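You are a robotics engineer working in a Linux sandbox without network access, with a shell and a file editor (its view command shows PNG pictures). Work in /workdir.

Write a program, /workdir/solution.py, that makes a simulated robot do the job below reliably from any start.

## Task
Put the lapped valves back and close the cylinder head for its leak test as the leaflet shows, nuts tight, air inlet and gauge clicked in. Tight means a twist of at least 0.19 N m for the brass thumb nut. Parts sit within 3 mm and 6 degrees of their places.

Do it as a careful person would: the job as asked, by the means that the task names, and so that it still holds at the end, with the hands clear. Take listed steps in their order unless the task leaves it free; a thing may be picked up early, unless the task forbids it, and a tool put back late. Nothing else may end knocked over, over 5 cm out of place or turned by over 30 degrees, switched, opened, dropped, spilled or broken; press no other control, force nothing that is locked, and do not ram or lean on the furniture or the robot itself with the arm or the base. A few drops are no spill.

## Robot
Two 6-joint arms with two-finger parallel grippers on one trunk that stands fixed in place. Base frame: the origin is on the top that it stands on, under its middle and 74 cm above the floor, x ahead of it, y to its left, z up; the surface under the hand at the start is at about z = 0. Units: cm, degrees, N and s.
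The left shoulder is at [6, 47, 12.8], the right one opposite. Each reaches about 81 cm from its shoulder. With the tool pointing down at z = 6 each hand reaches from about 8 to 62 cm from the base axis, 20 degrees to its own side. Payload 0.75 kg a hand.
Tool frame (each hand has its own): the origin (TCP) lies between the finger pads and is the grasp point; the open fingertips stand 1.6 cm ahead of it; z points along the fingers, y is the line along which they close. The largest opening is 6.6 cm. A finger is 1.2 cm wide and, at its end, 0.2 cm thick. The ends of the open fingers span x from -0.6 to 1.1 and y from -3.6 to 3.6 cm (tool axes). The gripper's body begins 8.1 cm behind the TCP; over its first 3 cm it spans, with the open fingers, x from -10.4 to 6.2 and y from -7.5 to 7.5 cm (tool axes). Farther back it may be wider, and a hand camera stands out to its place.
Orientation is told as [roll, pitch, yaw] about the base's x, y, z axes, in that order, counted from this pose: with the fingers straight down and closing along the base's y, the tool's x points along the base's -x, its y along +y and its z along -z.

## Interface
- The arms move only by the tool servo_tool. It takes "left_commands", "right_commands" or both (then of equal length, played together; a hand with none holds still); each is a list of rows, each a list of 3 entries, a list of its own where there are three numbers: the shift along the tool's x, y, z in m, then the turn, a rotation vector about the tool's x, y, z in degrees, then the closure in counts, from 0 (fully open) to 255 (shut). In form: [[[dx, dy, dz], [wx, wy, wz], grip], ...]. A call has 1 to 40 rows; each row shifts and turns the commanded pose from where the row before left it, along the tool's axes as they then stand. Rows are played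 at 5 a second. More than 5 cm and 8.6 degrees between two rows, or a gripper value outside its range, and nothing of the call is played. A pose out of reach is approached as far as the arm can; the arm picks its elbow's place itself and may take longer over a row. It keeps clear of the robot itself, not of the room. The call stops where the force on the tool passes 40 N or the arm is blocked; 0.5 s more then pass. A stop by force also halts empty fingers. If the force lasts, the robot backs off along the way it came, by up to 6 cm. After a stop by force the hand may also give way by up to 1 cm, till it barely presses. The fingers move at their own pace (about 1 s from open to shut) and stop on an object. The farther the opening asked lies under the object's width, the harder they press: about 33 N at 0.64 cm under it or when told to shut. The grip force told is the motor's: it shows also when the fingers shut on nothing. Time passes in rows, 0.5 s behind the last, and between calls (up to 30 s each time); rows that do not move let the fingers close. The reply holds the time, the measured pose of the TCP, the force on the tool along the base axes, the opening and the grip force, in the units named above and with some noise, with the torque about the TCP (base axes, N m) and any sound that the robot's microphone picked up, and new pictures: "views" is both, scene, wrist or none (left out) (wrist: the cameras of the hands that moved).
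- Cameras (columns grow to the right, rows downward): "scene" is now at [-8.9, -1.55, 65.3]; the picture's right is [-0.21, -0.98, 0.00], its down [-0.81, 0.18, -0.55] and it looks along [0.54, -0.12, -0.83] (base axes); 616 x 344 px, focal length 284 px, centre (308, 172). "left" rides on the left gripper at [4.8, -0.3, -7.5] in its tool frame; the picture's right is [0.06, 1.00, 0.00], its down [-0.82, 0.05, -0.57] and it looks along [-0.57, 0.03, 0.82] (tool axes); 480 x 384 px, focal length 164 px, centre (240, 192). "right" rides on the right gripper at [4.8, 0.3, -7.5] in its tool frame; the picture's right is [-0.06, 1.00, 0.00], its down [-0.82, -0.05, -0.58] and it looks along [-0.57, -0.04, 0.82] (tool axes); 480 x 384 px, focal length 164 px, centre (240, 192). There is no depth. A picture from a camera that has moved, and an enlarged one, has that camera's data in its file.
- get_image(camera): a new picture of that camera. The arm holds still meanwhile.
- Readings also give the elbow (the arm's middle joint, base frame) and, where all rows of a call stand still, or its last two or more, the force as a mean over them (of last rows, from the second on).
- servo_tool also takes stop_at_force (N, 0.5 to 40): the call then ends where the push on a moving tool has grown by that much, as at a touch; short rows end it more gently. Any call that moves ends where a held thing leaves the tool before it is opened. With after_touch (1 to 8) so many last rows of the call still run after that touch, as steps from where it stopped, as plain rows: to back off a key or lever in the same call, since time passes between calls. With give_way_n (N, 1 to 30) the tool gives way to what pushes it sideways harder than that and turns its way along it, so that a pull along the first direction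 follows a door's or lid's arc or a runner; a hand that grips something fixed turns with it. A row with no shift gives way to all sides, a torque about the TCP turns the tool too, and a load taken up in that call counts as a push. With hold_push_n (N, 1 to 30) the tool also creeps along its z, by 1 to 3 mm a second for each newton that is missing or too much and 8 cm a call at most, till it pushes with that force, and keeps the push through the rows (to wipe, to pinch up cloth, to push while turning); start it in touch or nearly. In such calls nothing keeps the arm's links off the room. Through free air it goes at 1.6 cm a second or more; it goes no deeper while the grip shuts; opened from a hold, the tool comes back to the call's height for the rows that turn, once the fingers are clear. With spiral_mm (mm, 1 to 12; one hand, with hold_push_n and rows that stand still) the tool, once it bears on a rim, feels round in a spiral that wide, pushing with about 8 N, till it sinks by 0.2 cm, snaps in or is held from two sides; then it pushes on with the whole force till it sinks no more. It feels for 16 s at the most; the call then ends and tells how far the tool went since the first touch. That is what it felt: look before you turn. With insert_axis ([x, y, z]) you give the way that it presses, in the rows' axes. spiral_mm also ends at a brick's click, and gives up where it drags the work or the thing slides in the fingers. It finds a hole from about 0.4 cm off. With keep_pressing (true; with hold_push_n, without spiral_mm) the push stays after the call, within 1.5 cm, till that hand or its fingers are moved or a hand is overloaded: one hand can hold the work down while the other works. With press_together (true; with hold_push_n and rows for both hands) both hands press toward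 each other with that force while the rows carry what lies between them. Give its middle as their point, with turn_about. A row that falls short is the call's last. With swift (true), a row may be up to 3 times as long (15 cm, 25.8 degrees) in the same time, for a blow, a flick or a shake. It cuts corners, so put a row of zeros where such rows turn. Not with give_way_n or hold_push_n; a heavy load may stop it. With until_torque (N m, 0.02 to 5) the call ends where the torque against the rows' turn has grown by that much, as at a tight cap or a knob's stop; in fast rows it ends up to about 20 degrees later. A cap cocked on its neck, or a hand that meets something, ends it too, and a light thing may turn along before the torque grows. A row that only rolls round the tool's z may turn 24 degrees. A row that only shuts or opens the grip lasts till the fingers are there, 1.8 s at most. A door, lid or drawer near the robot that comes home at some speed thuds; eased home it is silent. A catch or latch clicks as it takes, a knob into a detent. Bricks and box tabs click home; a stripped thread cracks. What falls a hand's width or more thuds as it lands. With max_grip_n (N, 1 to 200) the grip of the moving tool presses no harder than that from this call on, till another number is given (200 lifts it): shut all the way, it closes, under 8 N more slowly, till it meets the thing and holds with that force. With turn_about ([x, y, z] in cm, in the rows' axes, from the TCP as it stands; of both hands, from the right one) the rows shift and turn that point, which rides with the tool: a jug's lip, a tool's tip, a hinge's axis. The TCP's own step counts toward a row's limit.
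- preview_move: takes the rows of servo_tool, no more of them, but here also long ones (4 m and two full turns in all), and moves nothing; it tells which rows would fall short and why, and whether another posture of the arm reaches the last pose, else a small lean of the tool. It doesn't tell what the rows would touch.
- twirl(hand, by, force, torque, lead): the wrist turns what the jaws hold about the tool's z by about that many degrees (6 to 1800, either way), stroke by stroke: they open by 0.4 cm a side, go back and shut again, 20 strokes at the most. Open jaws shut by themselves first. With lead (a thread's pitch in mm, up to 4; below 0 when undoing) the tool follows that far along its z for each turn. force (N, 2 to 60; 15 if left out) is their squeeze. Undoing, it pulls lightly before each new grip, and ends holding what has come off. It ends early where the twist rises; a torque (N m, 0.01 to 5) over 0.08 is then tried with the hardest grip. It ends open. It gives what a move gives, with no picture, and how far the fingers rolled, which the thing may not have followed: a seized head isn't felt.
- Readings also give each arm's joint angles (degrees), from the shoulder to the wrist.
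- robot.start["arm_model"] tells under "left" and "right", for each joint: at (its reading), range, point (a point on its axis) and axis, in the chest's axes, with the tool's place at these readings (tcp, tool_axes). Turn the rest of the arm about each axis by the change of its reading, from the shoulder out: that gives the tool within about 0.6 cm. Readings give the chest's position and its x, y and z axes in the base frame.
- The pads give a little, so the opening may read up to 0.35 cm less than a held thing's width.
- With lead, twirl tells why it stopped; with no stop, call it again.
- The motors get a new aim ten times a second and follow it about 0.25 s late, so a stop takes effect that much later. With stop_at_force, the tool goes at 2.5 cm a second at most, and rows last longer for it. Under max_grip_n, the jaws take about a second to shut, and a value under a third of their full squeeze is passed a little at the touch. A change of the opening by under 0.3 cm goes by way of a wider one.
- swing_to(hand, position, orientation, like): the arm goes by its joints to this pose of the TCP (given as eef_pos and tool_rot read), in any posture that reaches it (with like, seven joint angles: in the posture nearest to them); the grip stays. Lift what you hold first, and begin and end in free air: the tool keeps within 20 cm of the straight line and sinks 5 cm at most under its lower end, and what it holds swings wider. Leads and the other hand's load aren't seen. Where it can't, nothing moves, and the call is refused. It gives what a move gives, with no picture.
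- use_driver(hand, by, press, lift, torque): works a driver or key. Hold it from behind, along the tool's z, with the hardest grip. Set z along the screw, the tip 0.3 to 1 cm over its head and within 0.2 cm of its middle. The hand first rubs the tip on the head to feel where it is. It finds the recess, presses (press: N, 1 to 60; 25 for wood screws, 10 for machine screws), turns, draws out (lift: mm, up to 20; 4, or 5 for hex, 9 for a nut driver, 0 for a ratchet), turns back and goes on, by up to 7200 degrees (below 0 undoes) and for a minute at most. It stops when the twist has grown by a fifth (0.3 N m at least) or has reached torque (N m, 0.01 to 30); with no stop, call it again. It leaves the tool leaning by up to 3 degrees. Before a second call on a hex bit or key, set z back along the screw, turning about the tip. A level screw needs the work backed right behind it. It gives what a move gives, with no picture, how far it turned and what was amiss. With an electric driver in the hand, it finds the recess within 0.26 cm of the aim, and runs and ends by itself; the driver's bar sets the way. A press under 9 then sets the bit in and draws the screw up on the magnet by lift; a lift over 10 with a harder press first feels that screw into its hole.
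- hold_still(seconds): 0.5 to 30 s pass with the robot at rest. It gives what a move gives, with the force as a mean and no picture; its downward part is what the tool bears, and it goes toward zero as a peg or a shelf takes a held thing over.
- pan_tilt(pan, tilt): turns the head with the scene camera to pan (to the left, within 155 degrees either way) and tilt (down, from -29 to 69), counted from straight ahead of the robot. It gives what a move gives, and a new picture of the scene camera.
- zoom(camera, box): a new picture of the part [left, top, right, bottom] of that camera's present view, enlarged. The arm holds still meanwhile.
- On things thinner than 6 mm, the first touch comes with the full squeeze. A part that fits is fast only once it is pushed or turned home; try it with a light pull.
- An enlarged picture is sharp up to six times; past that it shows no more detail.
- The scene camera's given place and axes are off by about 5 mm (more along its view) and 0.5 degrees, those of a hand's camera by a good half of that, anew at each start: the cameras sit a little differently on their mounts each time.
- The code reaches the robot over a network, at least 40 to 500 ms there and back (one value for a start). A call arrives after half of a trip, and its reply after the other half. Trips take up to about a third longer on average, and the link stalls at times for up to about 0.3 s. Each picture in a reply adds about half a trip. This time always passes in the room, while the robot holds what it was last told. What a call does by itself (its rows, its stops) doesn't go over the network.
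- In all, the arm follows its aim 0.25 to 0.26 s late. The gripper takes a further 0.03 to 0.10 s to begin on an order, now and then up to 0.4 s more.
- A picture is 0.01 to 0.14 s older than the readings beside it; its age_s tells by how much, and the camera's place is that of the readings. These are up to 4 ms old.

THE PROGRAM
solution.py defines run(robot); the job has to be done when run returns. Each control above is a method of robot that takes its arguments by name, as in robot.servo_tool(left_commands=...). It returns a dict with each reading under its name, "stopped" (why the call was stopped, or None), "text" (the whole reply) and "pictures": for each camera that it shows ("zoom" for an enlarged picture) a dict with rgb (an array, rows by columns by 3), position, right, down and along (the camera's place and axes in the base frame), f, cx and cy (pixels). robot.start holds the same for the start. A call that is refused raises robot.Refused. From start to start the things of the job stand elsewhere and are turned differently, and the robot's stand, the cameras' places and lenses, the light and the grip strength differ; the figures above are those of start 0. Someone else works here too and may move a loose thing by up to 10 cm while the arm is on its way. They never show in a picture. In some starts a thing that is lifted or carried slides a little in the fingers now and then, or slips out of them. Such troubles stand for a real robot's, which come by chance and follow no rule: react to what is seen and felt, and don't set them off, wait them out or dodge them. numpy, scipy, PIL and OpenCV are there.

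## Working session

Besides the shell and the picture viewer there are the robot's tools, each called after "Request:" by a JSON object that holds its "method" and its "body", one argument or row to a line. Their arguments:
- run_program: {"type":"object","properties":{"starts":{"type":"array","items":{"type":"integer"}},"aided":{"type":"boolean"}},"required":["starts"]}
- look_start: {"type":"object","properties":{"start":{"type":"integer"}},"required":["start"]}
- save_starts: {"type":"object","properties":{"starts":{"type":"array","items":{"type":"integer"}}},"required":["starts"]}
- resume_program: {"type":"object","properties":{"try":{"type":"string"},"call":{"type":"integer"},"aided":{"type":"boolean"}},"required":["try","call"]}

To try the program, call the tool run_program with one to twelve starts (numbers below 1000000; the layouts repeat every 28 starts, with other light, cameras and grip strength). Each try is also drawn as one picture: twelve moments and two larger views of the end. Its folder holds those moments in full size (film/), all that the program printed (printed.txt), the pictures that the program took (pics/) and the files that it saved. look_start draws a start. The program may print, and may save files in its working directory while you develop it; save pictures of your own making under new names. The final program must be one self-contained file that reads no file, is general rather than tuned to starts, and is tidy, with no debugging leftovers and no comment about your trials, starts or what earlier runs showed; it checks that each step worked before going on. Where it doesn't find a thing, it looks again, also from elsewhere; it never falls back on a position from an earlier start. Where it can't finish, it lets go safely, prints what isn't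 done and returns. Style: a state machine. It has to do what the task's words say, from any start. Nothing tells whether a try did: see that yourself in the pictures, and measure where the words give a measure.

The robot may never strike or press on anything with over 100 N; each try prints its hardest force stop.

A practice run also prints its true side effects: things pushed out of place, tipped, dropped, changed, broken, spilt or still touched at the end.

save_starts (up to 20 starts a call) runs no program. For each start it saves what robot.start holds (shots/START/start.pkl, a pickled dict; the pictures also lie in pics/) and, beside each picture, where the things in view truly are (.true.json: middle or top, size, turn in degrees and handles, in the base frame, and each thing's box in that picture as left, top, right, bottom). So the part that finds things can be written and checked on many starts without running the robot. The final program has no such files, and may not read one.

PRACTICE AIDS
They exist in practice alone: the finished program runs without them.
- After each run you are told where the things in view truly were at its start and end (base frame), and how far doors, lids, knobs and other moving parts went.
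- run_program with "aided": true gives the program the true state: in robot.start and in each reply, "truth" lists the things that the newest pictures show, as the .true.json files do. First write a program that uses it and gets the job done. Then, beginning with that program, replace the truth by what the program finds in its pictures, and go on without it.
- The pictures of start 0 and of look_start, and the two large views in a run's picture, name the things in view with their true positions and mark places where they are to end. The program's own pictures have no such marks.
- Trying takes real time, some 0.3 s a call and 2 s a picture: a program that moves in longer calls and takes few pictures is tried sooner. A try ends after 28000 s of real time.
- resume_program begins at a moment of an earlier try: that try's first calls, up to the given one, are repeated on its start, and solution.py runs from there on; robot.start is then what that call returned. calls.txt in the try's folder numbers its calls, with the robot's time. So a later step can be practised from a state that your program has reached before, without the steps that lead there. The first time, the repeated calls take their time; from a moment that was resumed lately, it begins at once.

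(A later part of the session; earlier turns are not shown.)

View /workdir/v/a.png

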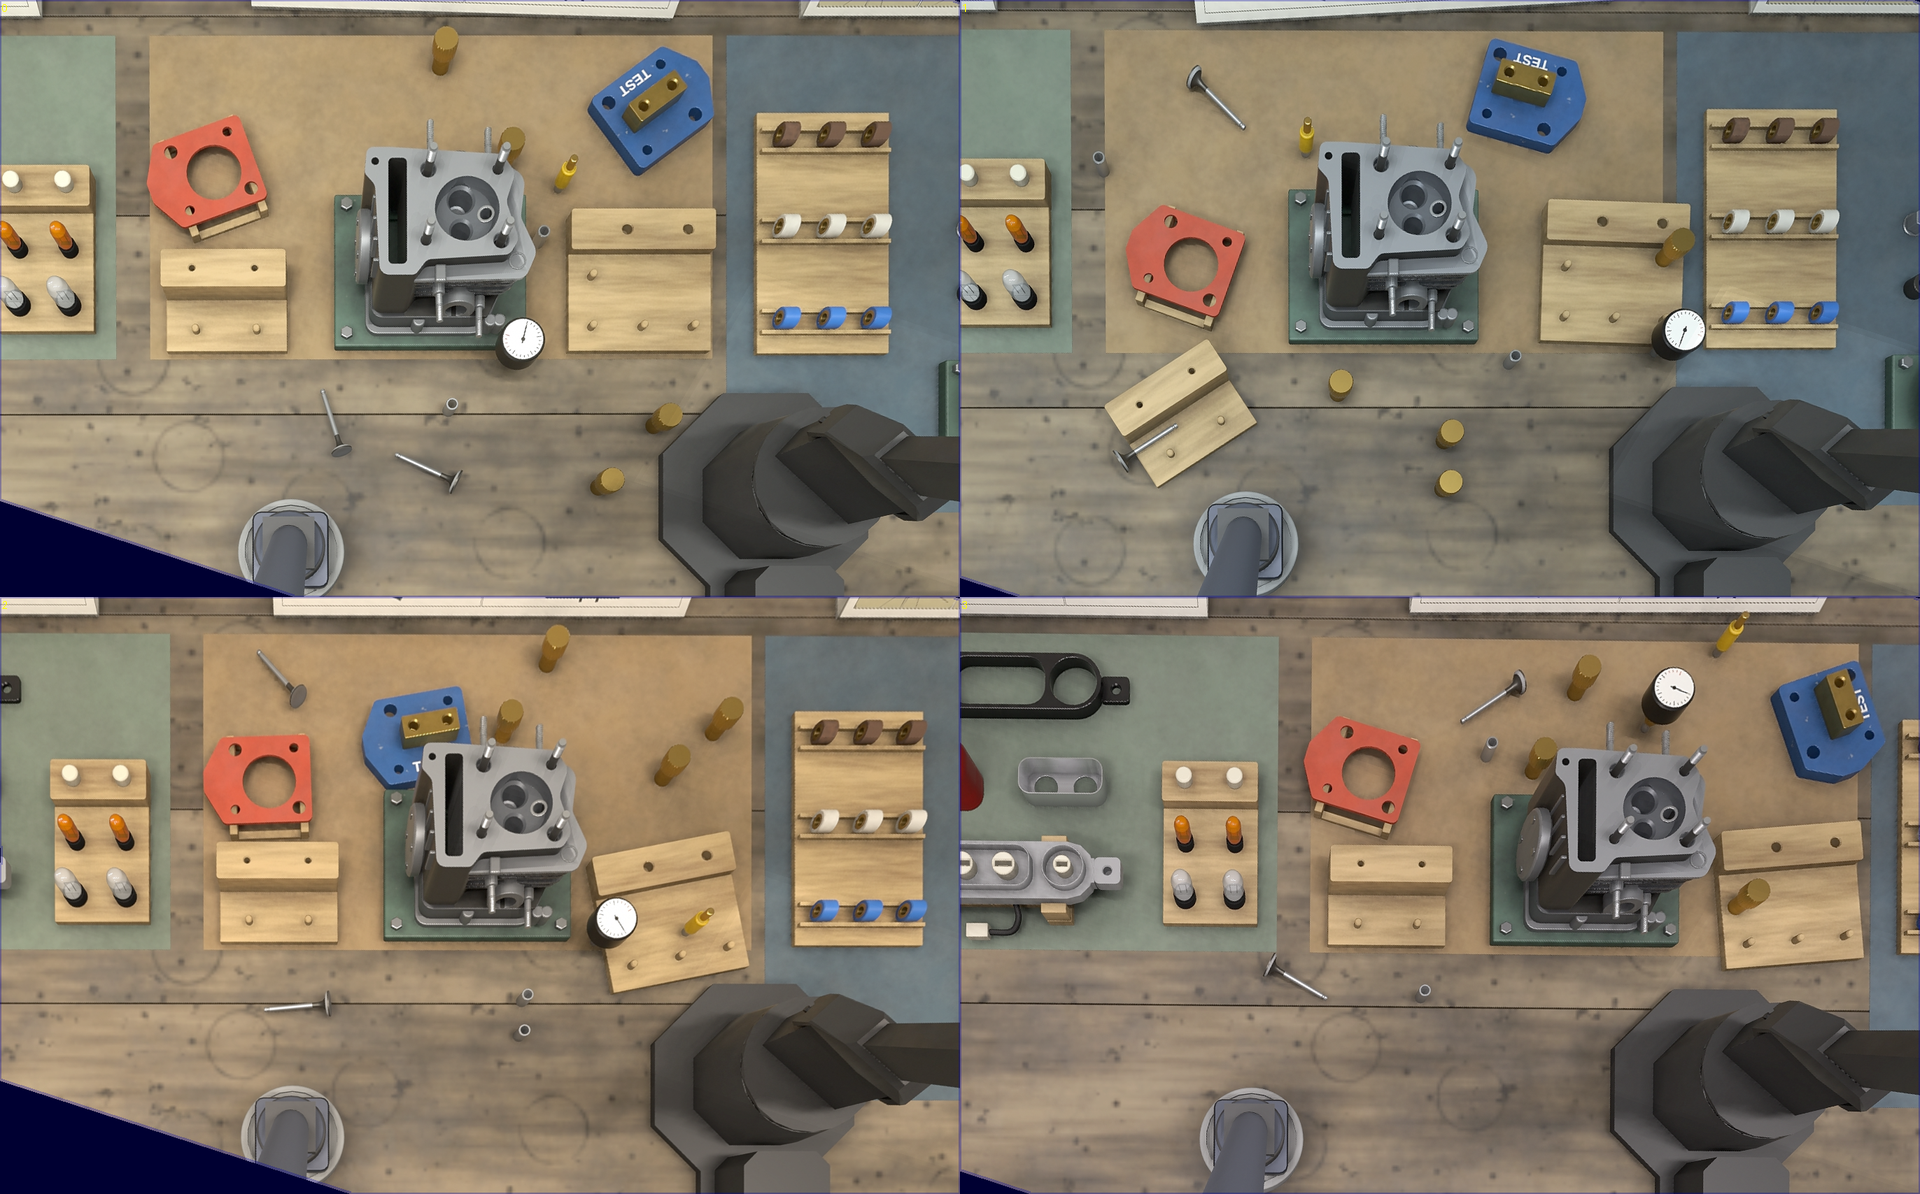

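```bash
cd /workdir; ls; wc -l src/*.py dev/*.py
```

```text
__pycache__
dev
pics
runs
shots
solution.py
src
start0
v
    88 src/10_geometry.py
   203 src/20_arm.py
   174 src/30_edges.py
   170 src/35_shapes.py
    60 src/40_models.py
    49 src/45_gripper.py
    70 src/50_kinds.py
    88 src/55_bench.py
   125 src/60_sight.py
    50 src/65_survey.py
    96 src/80_plan.py
    29 dev/arm0.py
    24 dev/base0.py
    12 dev/dm.py
    28 dev/e1.py
    28 dev/e10.py
    24 dev/e11.py
     9 dev/e12.py
    38 dev/e2.py
    13 dev/e3.py
    10 dev/e4.py
    11 dev/e5.py
    16 dev/e6.py
    22 dev/e7.py
    23 dev/e8.py
    23 dev/e9.py
    57 dev/headfit.py
    21 dev/kin0.py
    57 dev/lib.py
    44 dev/logv.py
    18 dev/m1.py
    16 dev/m10.py
    21 dev/m11.py
     7 dev/m12.py
    23 dev/m2.py
    27 dev/m3.py
    22 dev/m4.py
    18 dev/m5.py
    13 dev/m6.py
    16 dev/m7.py
    25 dev/m8.py
     8 dev/m9.py
    14 dev/mont.py
    10 dev/p1.py
    22 dev/rec.py
   147 dev/sk.py
     7 dev/truth.py
     9 dev/tt.py
  2085 total
```

```bash
cd /workdir; cat src/10_geometry.py src/20_arm.py
```

```text
import itertools

import cv2
import numpy as np
from scipy.optimize import least_squares
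from scipy.spatial.transform import Rotation

# --------------------------------------------------------------------------------------------
# Geometry. Lengths are in cm, angles in degrees; a pose is a 4 x 4 matrix.
# --------------------------------------------------------------------------------------------

EX, EY, EZ = np.eye(3)
TOOL_DOWN = np.diag([-1.0, 1.0, -1.0])


def unit(v):
    v = np.asarray(v, float)
    return v / np.maximum(np.linalg.norm(v, axis=-1, keepdims=True), 1e-12)


def turn(vector):
    """Rotation matrix of a rotation vector."""
    return cv2.Rodrigues(np.radians(np.asarray(vector, float)))[0]


def turn_of(matrix):
    """Rotation vector of a rotation matrix."""
    return Rotation.from_matrix(matrix[:3, :3]).as_rotvec(degrees=True)


def turn_between(a, b):
    """Smallest rotation that takes direction a to direction b."""
    axis = np.cross(unit(a), unit(b))
    if np.linalg.norm(axis) < 1e-9:
        axis = np.cross(a, EX if abs(unit(a)[0]) < 0.9 else EY)
    return turn(unit(axis) * angle_between(a, b))


def angle_between(a, b):
    return float(np.degrees(np.arccos(np.clip(unit(a) @ unit(b), -1, 1))))


def wrap(angle):
    return (angle + 180.0) % 360.0 - 180.0


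def heading(v):
    return float(np.degrees(np.arctan2(v[1], v[0])))


def level(angle):
    """Level direction with this heading."""
    return np.array([np.cos(np.radians(angle)), np.sin(np.radians(angle)), 0.0])


def pose(position=(0, 0, 0), rotation=None):
    result = np.eye(4)
    result[:3, 3] = position
    if rotation is not None:
        result[:3, :3] = rotation
    return result


def inverse(a):
    return pose(-a[:3, :3].T @ a[:3, 3], a[:3, :3].T)


def apply(a, points):
    return np.asarray(points, float) @ a[:3, :3].T + a[:3, 3]


def shifted(a, shift):
    return pose(shift) @ a


def nudged(a, step):
    """The pose moved by step[:3] and turned by step[3:], both along its own axes."""
    return a @ pose(step[:3], turn(step[3:]))


def difference(a, b):
    """The step that nudges pose a into pose b."""
    d = inverse(a) @ b
    return np.r_[d[:3, 3], turn_of(d)]


def flat(x, y, z, yaw):
    return pose([x, y, z], turn(EZ * yaw))
# --------------------------------------------------------------------------------------------
# The arms
# --------------------------------------------------------------------------------------------

SHOULDERS = {"left": np.array([6.0, 47.0, 12.8]), "right": np.array([6.0, -47.0, 12.8])}
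MOUNTS = {"left": pose([4.752, -0.277, -7.449], turn([-28.081, -26.451, 83.616])),
          "right": pose([4.745, 0.293, -7.526], turn([-26.878, -28.518, 90.198]))}
UPPER_ARM, FOREARM, WRIST_TO_TCP = np.array([6.0, 0.0, 30.0]), 30.0, 19.974
JOINT_RANGE = np.array([[-170, -100, 14, -170, 12, -170], [170, 66, 172, 170, 122, 170]], float)
FULL_GAP = 6.6


def forward(side, q):
    """Tool pose for the six joint angles."""
    upper = turn(EZ * q[0]) @ turn(EY * q[1])
    fore = upper @ turn(EY * q[2])
    tool = fore @ turn(EZ * q[3]) @ turn(EY * q[4]) @ turn(EZ * q[5])
    return pose(SHOULDERS[side] + upper @ UPPER_ARM + fore[:, 2] * FOREARM + tool[:, 2] * WRIST_TO_TCP, tool)


def backward(side, tool):
    """Joint angles for a tool pose; a wrist out of reach gives the stretched arm."""
    wrist = tool[:3, 3] - tool[:3, 2] * WRIST_TO_TCP - SHOULDERS[side]
    out, upper = np.hypot(wrist[0], wrist[1]), np.linalg.norm(UPPER_ARM)
    bend = np.arccos(np.clip((wrist @ wrist - upper ** 2 - FOREARM ** 2) / (2 * upper * FOREARM), -1, 1))
    lean = np.arctan2(out, wrist[2]) - np.arctan2(FOREARM * np.sin(bend), upper + FOREARM * np.cos(bend))
    crook = np.arctan2(UPPER_ARM[0], UPPER_ARM[2])
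    q = np.degrees([np.arctan2(wrist[1], wrist[0]), lean - crook, bend + crook])
    m = (turn(EZ * q[0]) @ turn(EY * (q[1] + q[2]))).T @ tool[:3, :3]
    return np.r_[q, np.degrees([np.arctan2(m[1, 2], m[0, 2]), np.arccos(np.clip(m[2, 2], -1, 1)),
                                np.arctan2(m[2, 1], -m[2, 0])])]


def joint_margin(q):
    """Degrees left to the nearest limit; below 0 the pose is out of reach."""
    return float(min((q - JOINT_RANGE[0]).min(), (JOINT_RANGE[1] - q).min()))


def read_pose(reply, side):
    rotation = Rotation.from_euler("xyz", reply[side + "_tool_rot"], degrees=True).as_matrix()
    return pose(reply[side + "_eef_pos"], rotation @ TOOL_DOWN)


class Hand:
    """One arm. Poses are true ones: the readings are corrected by what calibration has found.

    Each joint sticks till its command leads by a certain lag. The lag's middle and half width
    are learnt from every move and added to the commands.
    """

    def __init__(self, robot, side):
        self.robot, self.side = robot, side
        self.errors = np.zeros(19)
        self.grip = 0
        self.reply = robot.start
        self.q = backward(side, read_pose(robot.start, side))
        self.command = self.q.copy()
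        self.lag = np.array([[0.0, -0.7, -0.45, 0.0, 0.0, 0.0], [0.2, 0.6, 0.45, 0.3, 0.25, 0.3]]).T
        self.lag_doubt = np.array([np.diag([0.3, 0.5]) ** 2 * w ** 2 for w in self.lag[:, 1]])
        self.way = np.zeros(6)

    def true_joints(self, q, errors=None):
        errors = self.errors if errors is None else errors
        upper, fore = np.sin(np.radians([q[1] + 11.3, q[1] + q[2]]))
        tool = np.sin(np.radians(q[1] + q[2] + q[4]))
        sag = np.array([0, errors[6] * upper + errors[7] * fore, errors[8] * fore, 0, errors[9] * tool, 0])
        return q + errors[:6] + sag

    def links(self, q):
        """Points along the upper arm and the forearm."""
        q = self.true_joints(q)
        upper = turn(EZ * q[0]) @ turn(EY * q[1])
        shoulder = SHOULDERS[self.side] + self.errors[16:]
        elbow = shoulder + upper @ UPPER_ARM
        wrist = elbow + upper @ turn(EY * q[2])[:, 2] * FOREARM
        return np.vstack([np.linspace(shoulder, elbow, 9)[3:], np.linspace(elbow, wrist, 12)])

    def joints_for(self, tool):
        wanted = backward(self.side, shifted(tool, -self.errors[16:]))
        q = wanted
        for _ in range(3):
            q = q + wanted - self.true_joints(q)
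        return q

    def mount(self, errors=None):
        return nudged(MOUNTS[self.side], (self.errors if errors is None else errors)[10:16])

    def picture_joints(self, picture):
        return backward(self.side, camera_pose(picture) @ inverse(MOUNTS[self.side]))

    def tool_at(self, q, errors=None):
        errors = self.errors if errors is None else errors
        return shifted(forward(self.side, self.true_joints(q, errors)), errors[16:])

    @property
    def tool(self):
        return self.tool_at(self.q)

    @property
    def gap(self):
        return self.reply[self.side + "_finger_gap"]

    @property
    def force(self):
        return np.array(self.reply[self.side + "_force"])

    def note(self, reply, learn=True):
        q = backward(self.side, read_pose(reply, self.side))
        moved = q - self.q
        self.reply, self.q = reply, q
        if not learn:
            return
        for j in range(6):
            self.lag_doubt[j, 0, 0] += (0.01 * np.abs(moved[1:3]).sum() * self.lag[j, 1]) ** 2 + 1e-4
            if moved[j] * self.way[j] > 0.12:
                h = np.array([1.0, self.way[j]])
                gain = self.lag_doubt[j] @ h / (h @ self.lag_doubt[j] @ h + 0.1 ** 2)
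                self.lag[j] += gain * (self.command[j] - q[j] - h @ self.lag[j])
                self.lag_doubt[j] -= np.outer(gain, h @ self.lag_doubt[j])

    def lose_track(self):
        """After a call that moved the command by itself, take it to lie where the arm rests."""
        self.command = self.q + self.lag[:, 0]
        self.lag_doubt[:, 0, 0] += self.lag[:, 1] ** 2

    def play(self, commands, learn=True, **options):
        """Send joint commands as rows. Returns whether all of them were played."""
        rows, reached = [], []
        for q in commands:
            start = reached[-1] if reached else self.command
            step = difference(forward(self.side, start), forward(self.side, q))
            parts = int(max(np.linalg.norm(step[:3]) / 4.5, np.linalg.norm(step[3:]) / 7.8)) + 1
            for k in range(1, parts + 1):
                here = start + (q - start) * k / parts
                step = difference(forward(self.side, reached[-1] if reached else start), forward(self.side, here))
                rows.append([(step[:3] / 100).tolist(), step[3:].tolist(), int(self.grip)])
                reached.append(here)
        for first in range(0, len(rows), 40):
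            reply = self.robot.servo_tool(**{self.side + "_commands": rows[first:first + 40]}, **options)
            self.command = reached[first:first + 40][-1]
            cut_short = reply["stopped"] or "out of reach" in reply["text"]
            self.note(reply, learn and not cut_short)
            if cut_short:
                self.lose_track()
                return False
        return True

    def follow(self, path, **options):
        """Follow joint angles, leading each joint by its lag in the way that it has to go."""
        commands, before, lead = [], self.q, self.command - self.q
        self.way = np.zeros(6)
        for q in path:
            going = np.abs(q - before) > 0.05
            self.way = np.where(going, np.sign(q - before), self.way)
            lead = np.where(going, self.lag[:, 0] + self.way * self.lag[:, 1], lead)
            before = np.where(going, q, before)
            commands.append(before + lead)
        return self.play(commands, **options)

    def line(self, target, speed=2.5, **options):
        """Move straight to a pose, by so many cm a row."""
        start = self.tool
        step = difference(start, target)
        count = int(max(np.linalg.norm(step[:3]) / speed, np.linalg.norm(step[3:]) / (2.5 * speed))) + 1
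        return self.follow([self.joints_for(nudged(start, step * k / count)) for k in range(1, count + 1)], **options)

    def slopes(self, point):
        """How far a point of the tool goes for a degree of each joint."""
        here = apply(self.tool, point)
        return np.array([apply(self.tool_at(self.q + 0.1 * step), point) - here for step in np.eye(6)]).T / 0.1

    def inch(self, change, **options):
        """Turn some joints a little; the others are left to stick where they are."""
        way = np.sign(change)
        fresh = self.q + change + self.lag[:, 0] + 0.85 * way * self.lag[:, 1]
        onward = self.command + change
        command = np.where(way == 0, self.command, np.where(way == self.way, onward, fresh))
        self.way = np.where(way == 0, self.way, way)
        return self.play([command], **options)

    def trim(self, point, goal, within, axes=(0, 1), tries=10):
        """Bring a point of the tool to a goal along these base axes, with one joint for each.

        The joints move in jerks of about a millimetre, so it may take several tries.
        """
        axes = list(axes)
        for _ in range(tries):
            error = (goal - apply(self.tool, point))[axes]
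            if np.linalg.norm(error) <= within:
                break
            slopes = self.slopes(point)[axes]
            choices = [[0, 4], [0, 2], [0, 1]] if len(axes) == 2 else [[0, 1, 4], [0, 1, 2]]
            joints = next((c for c in choices if np.linalg.svd(slopes[:, c])[1][-1] > 0.17), choices[-1])
            change = np.zeros(6)
            change[joints] = np.linalg.lstsq(slopes[:, joints], error, rcond=0.05)[0]
            change *= np.abs(change) * np.linalg.norm(slopes, axis=0) > 0.55 * within
            if not self.inch(change):
                break
        return float(np.linalg.norm((goal - apply(self.tool, point))[axes]))

    def set_gap(self, gap, **options):
        self.grip = int(np.clip(round(255 * (1 - gap / FULL_GAP) + 2), 0, 255)) if gap < FULL_GAP else 0
        return self.play([self.command], learn=False, **options)
```

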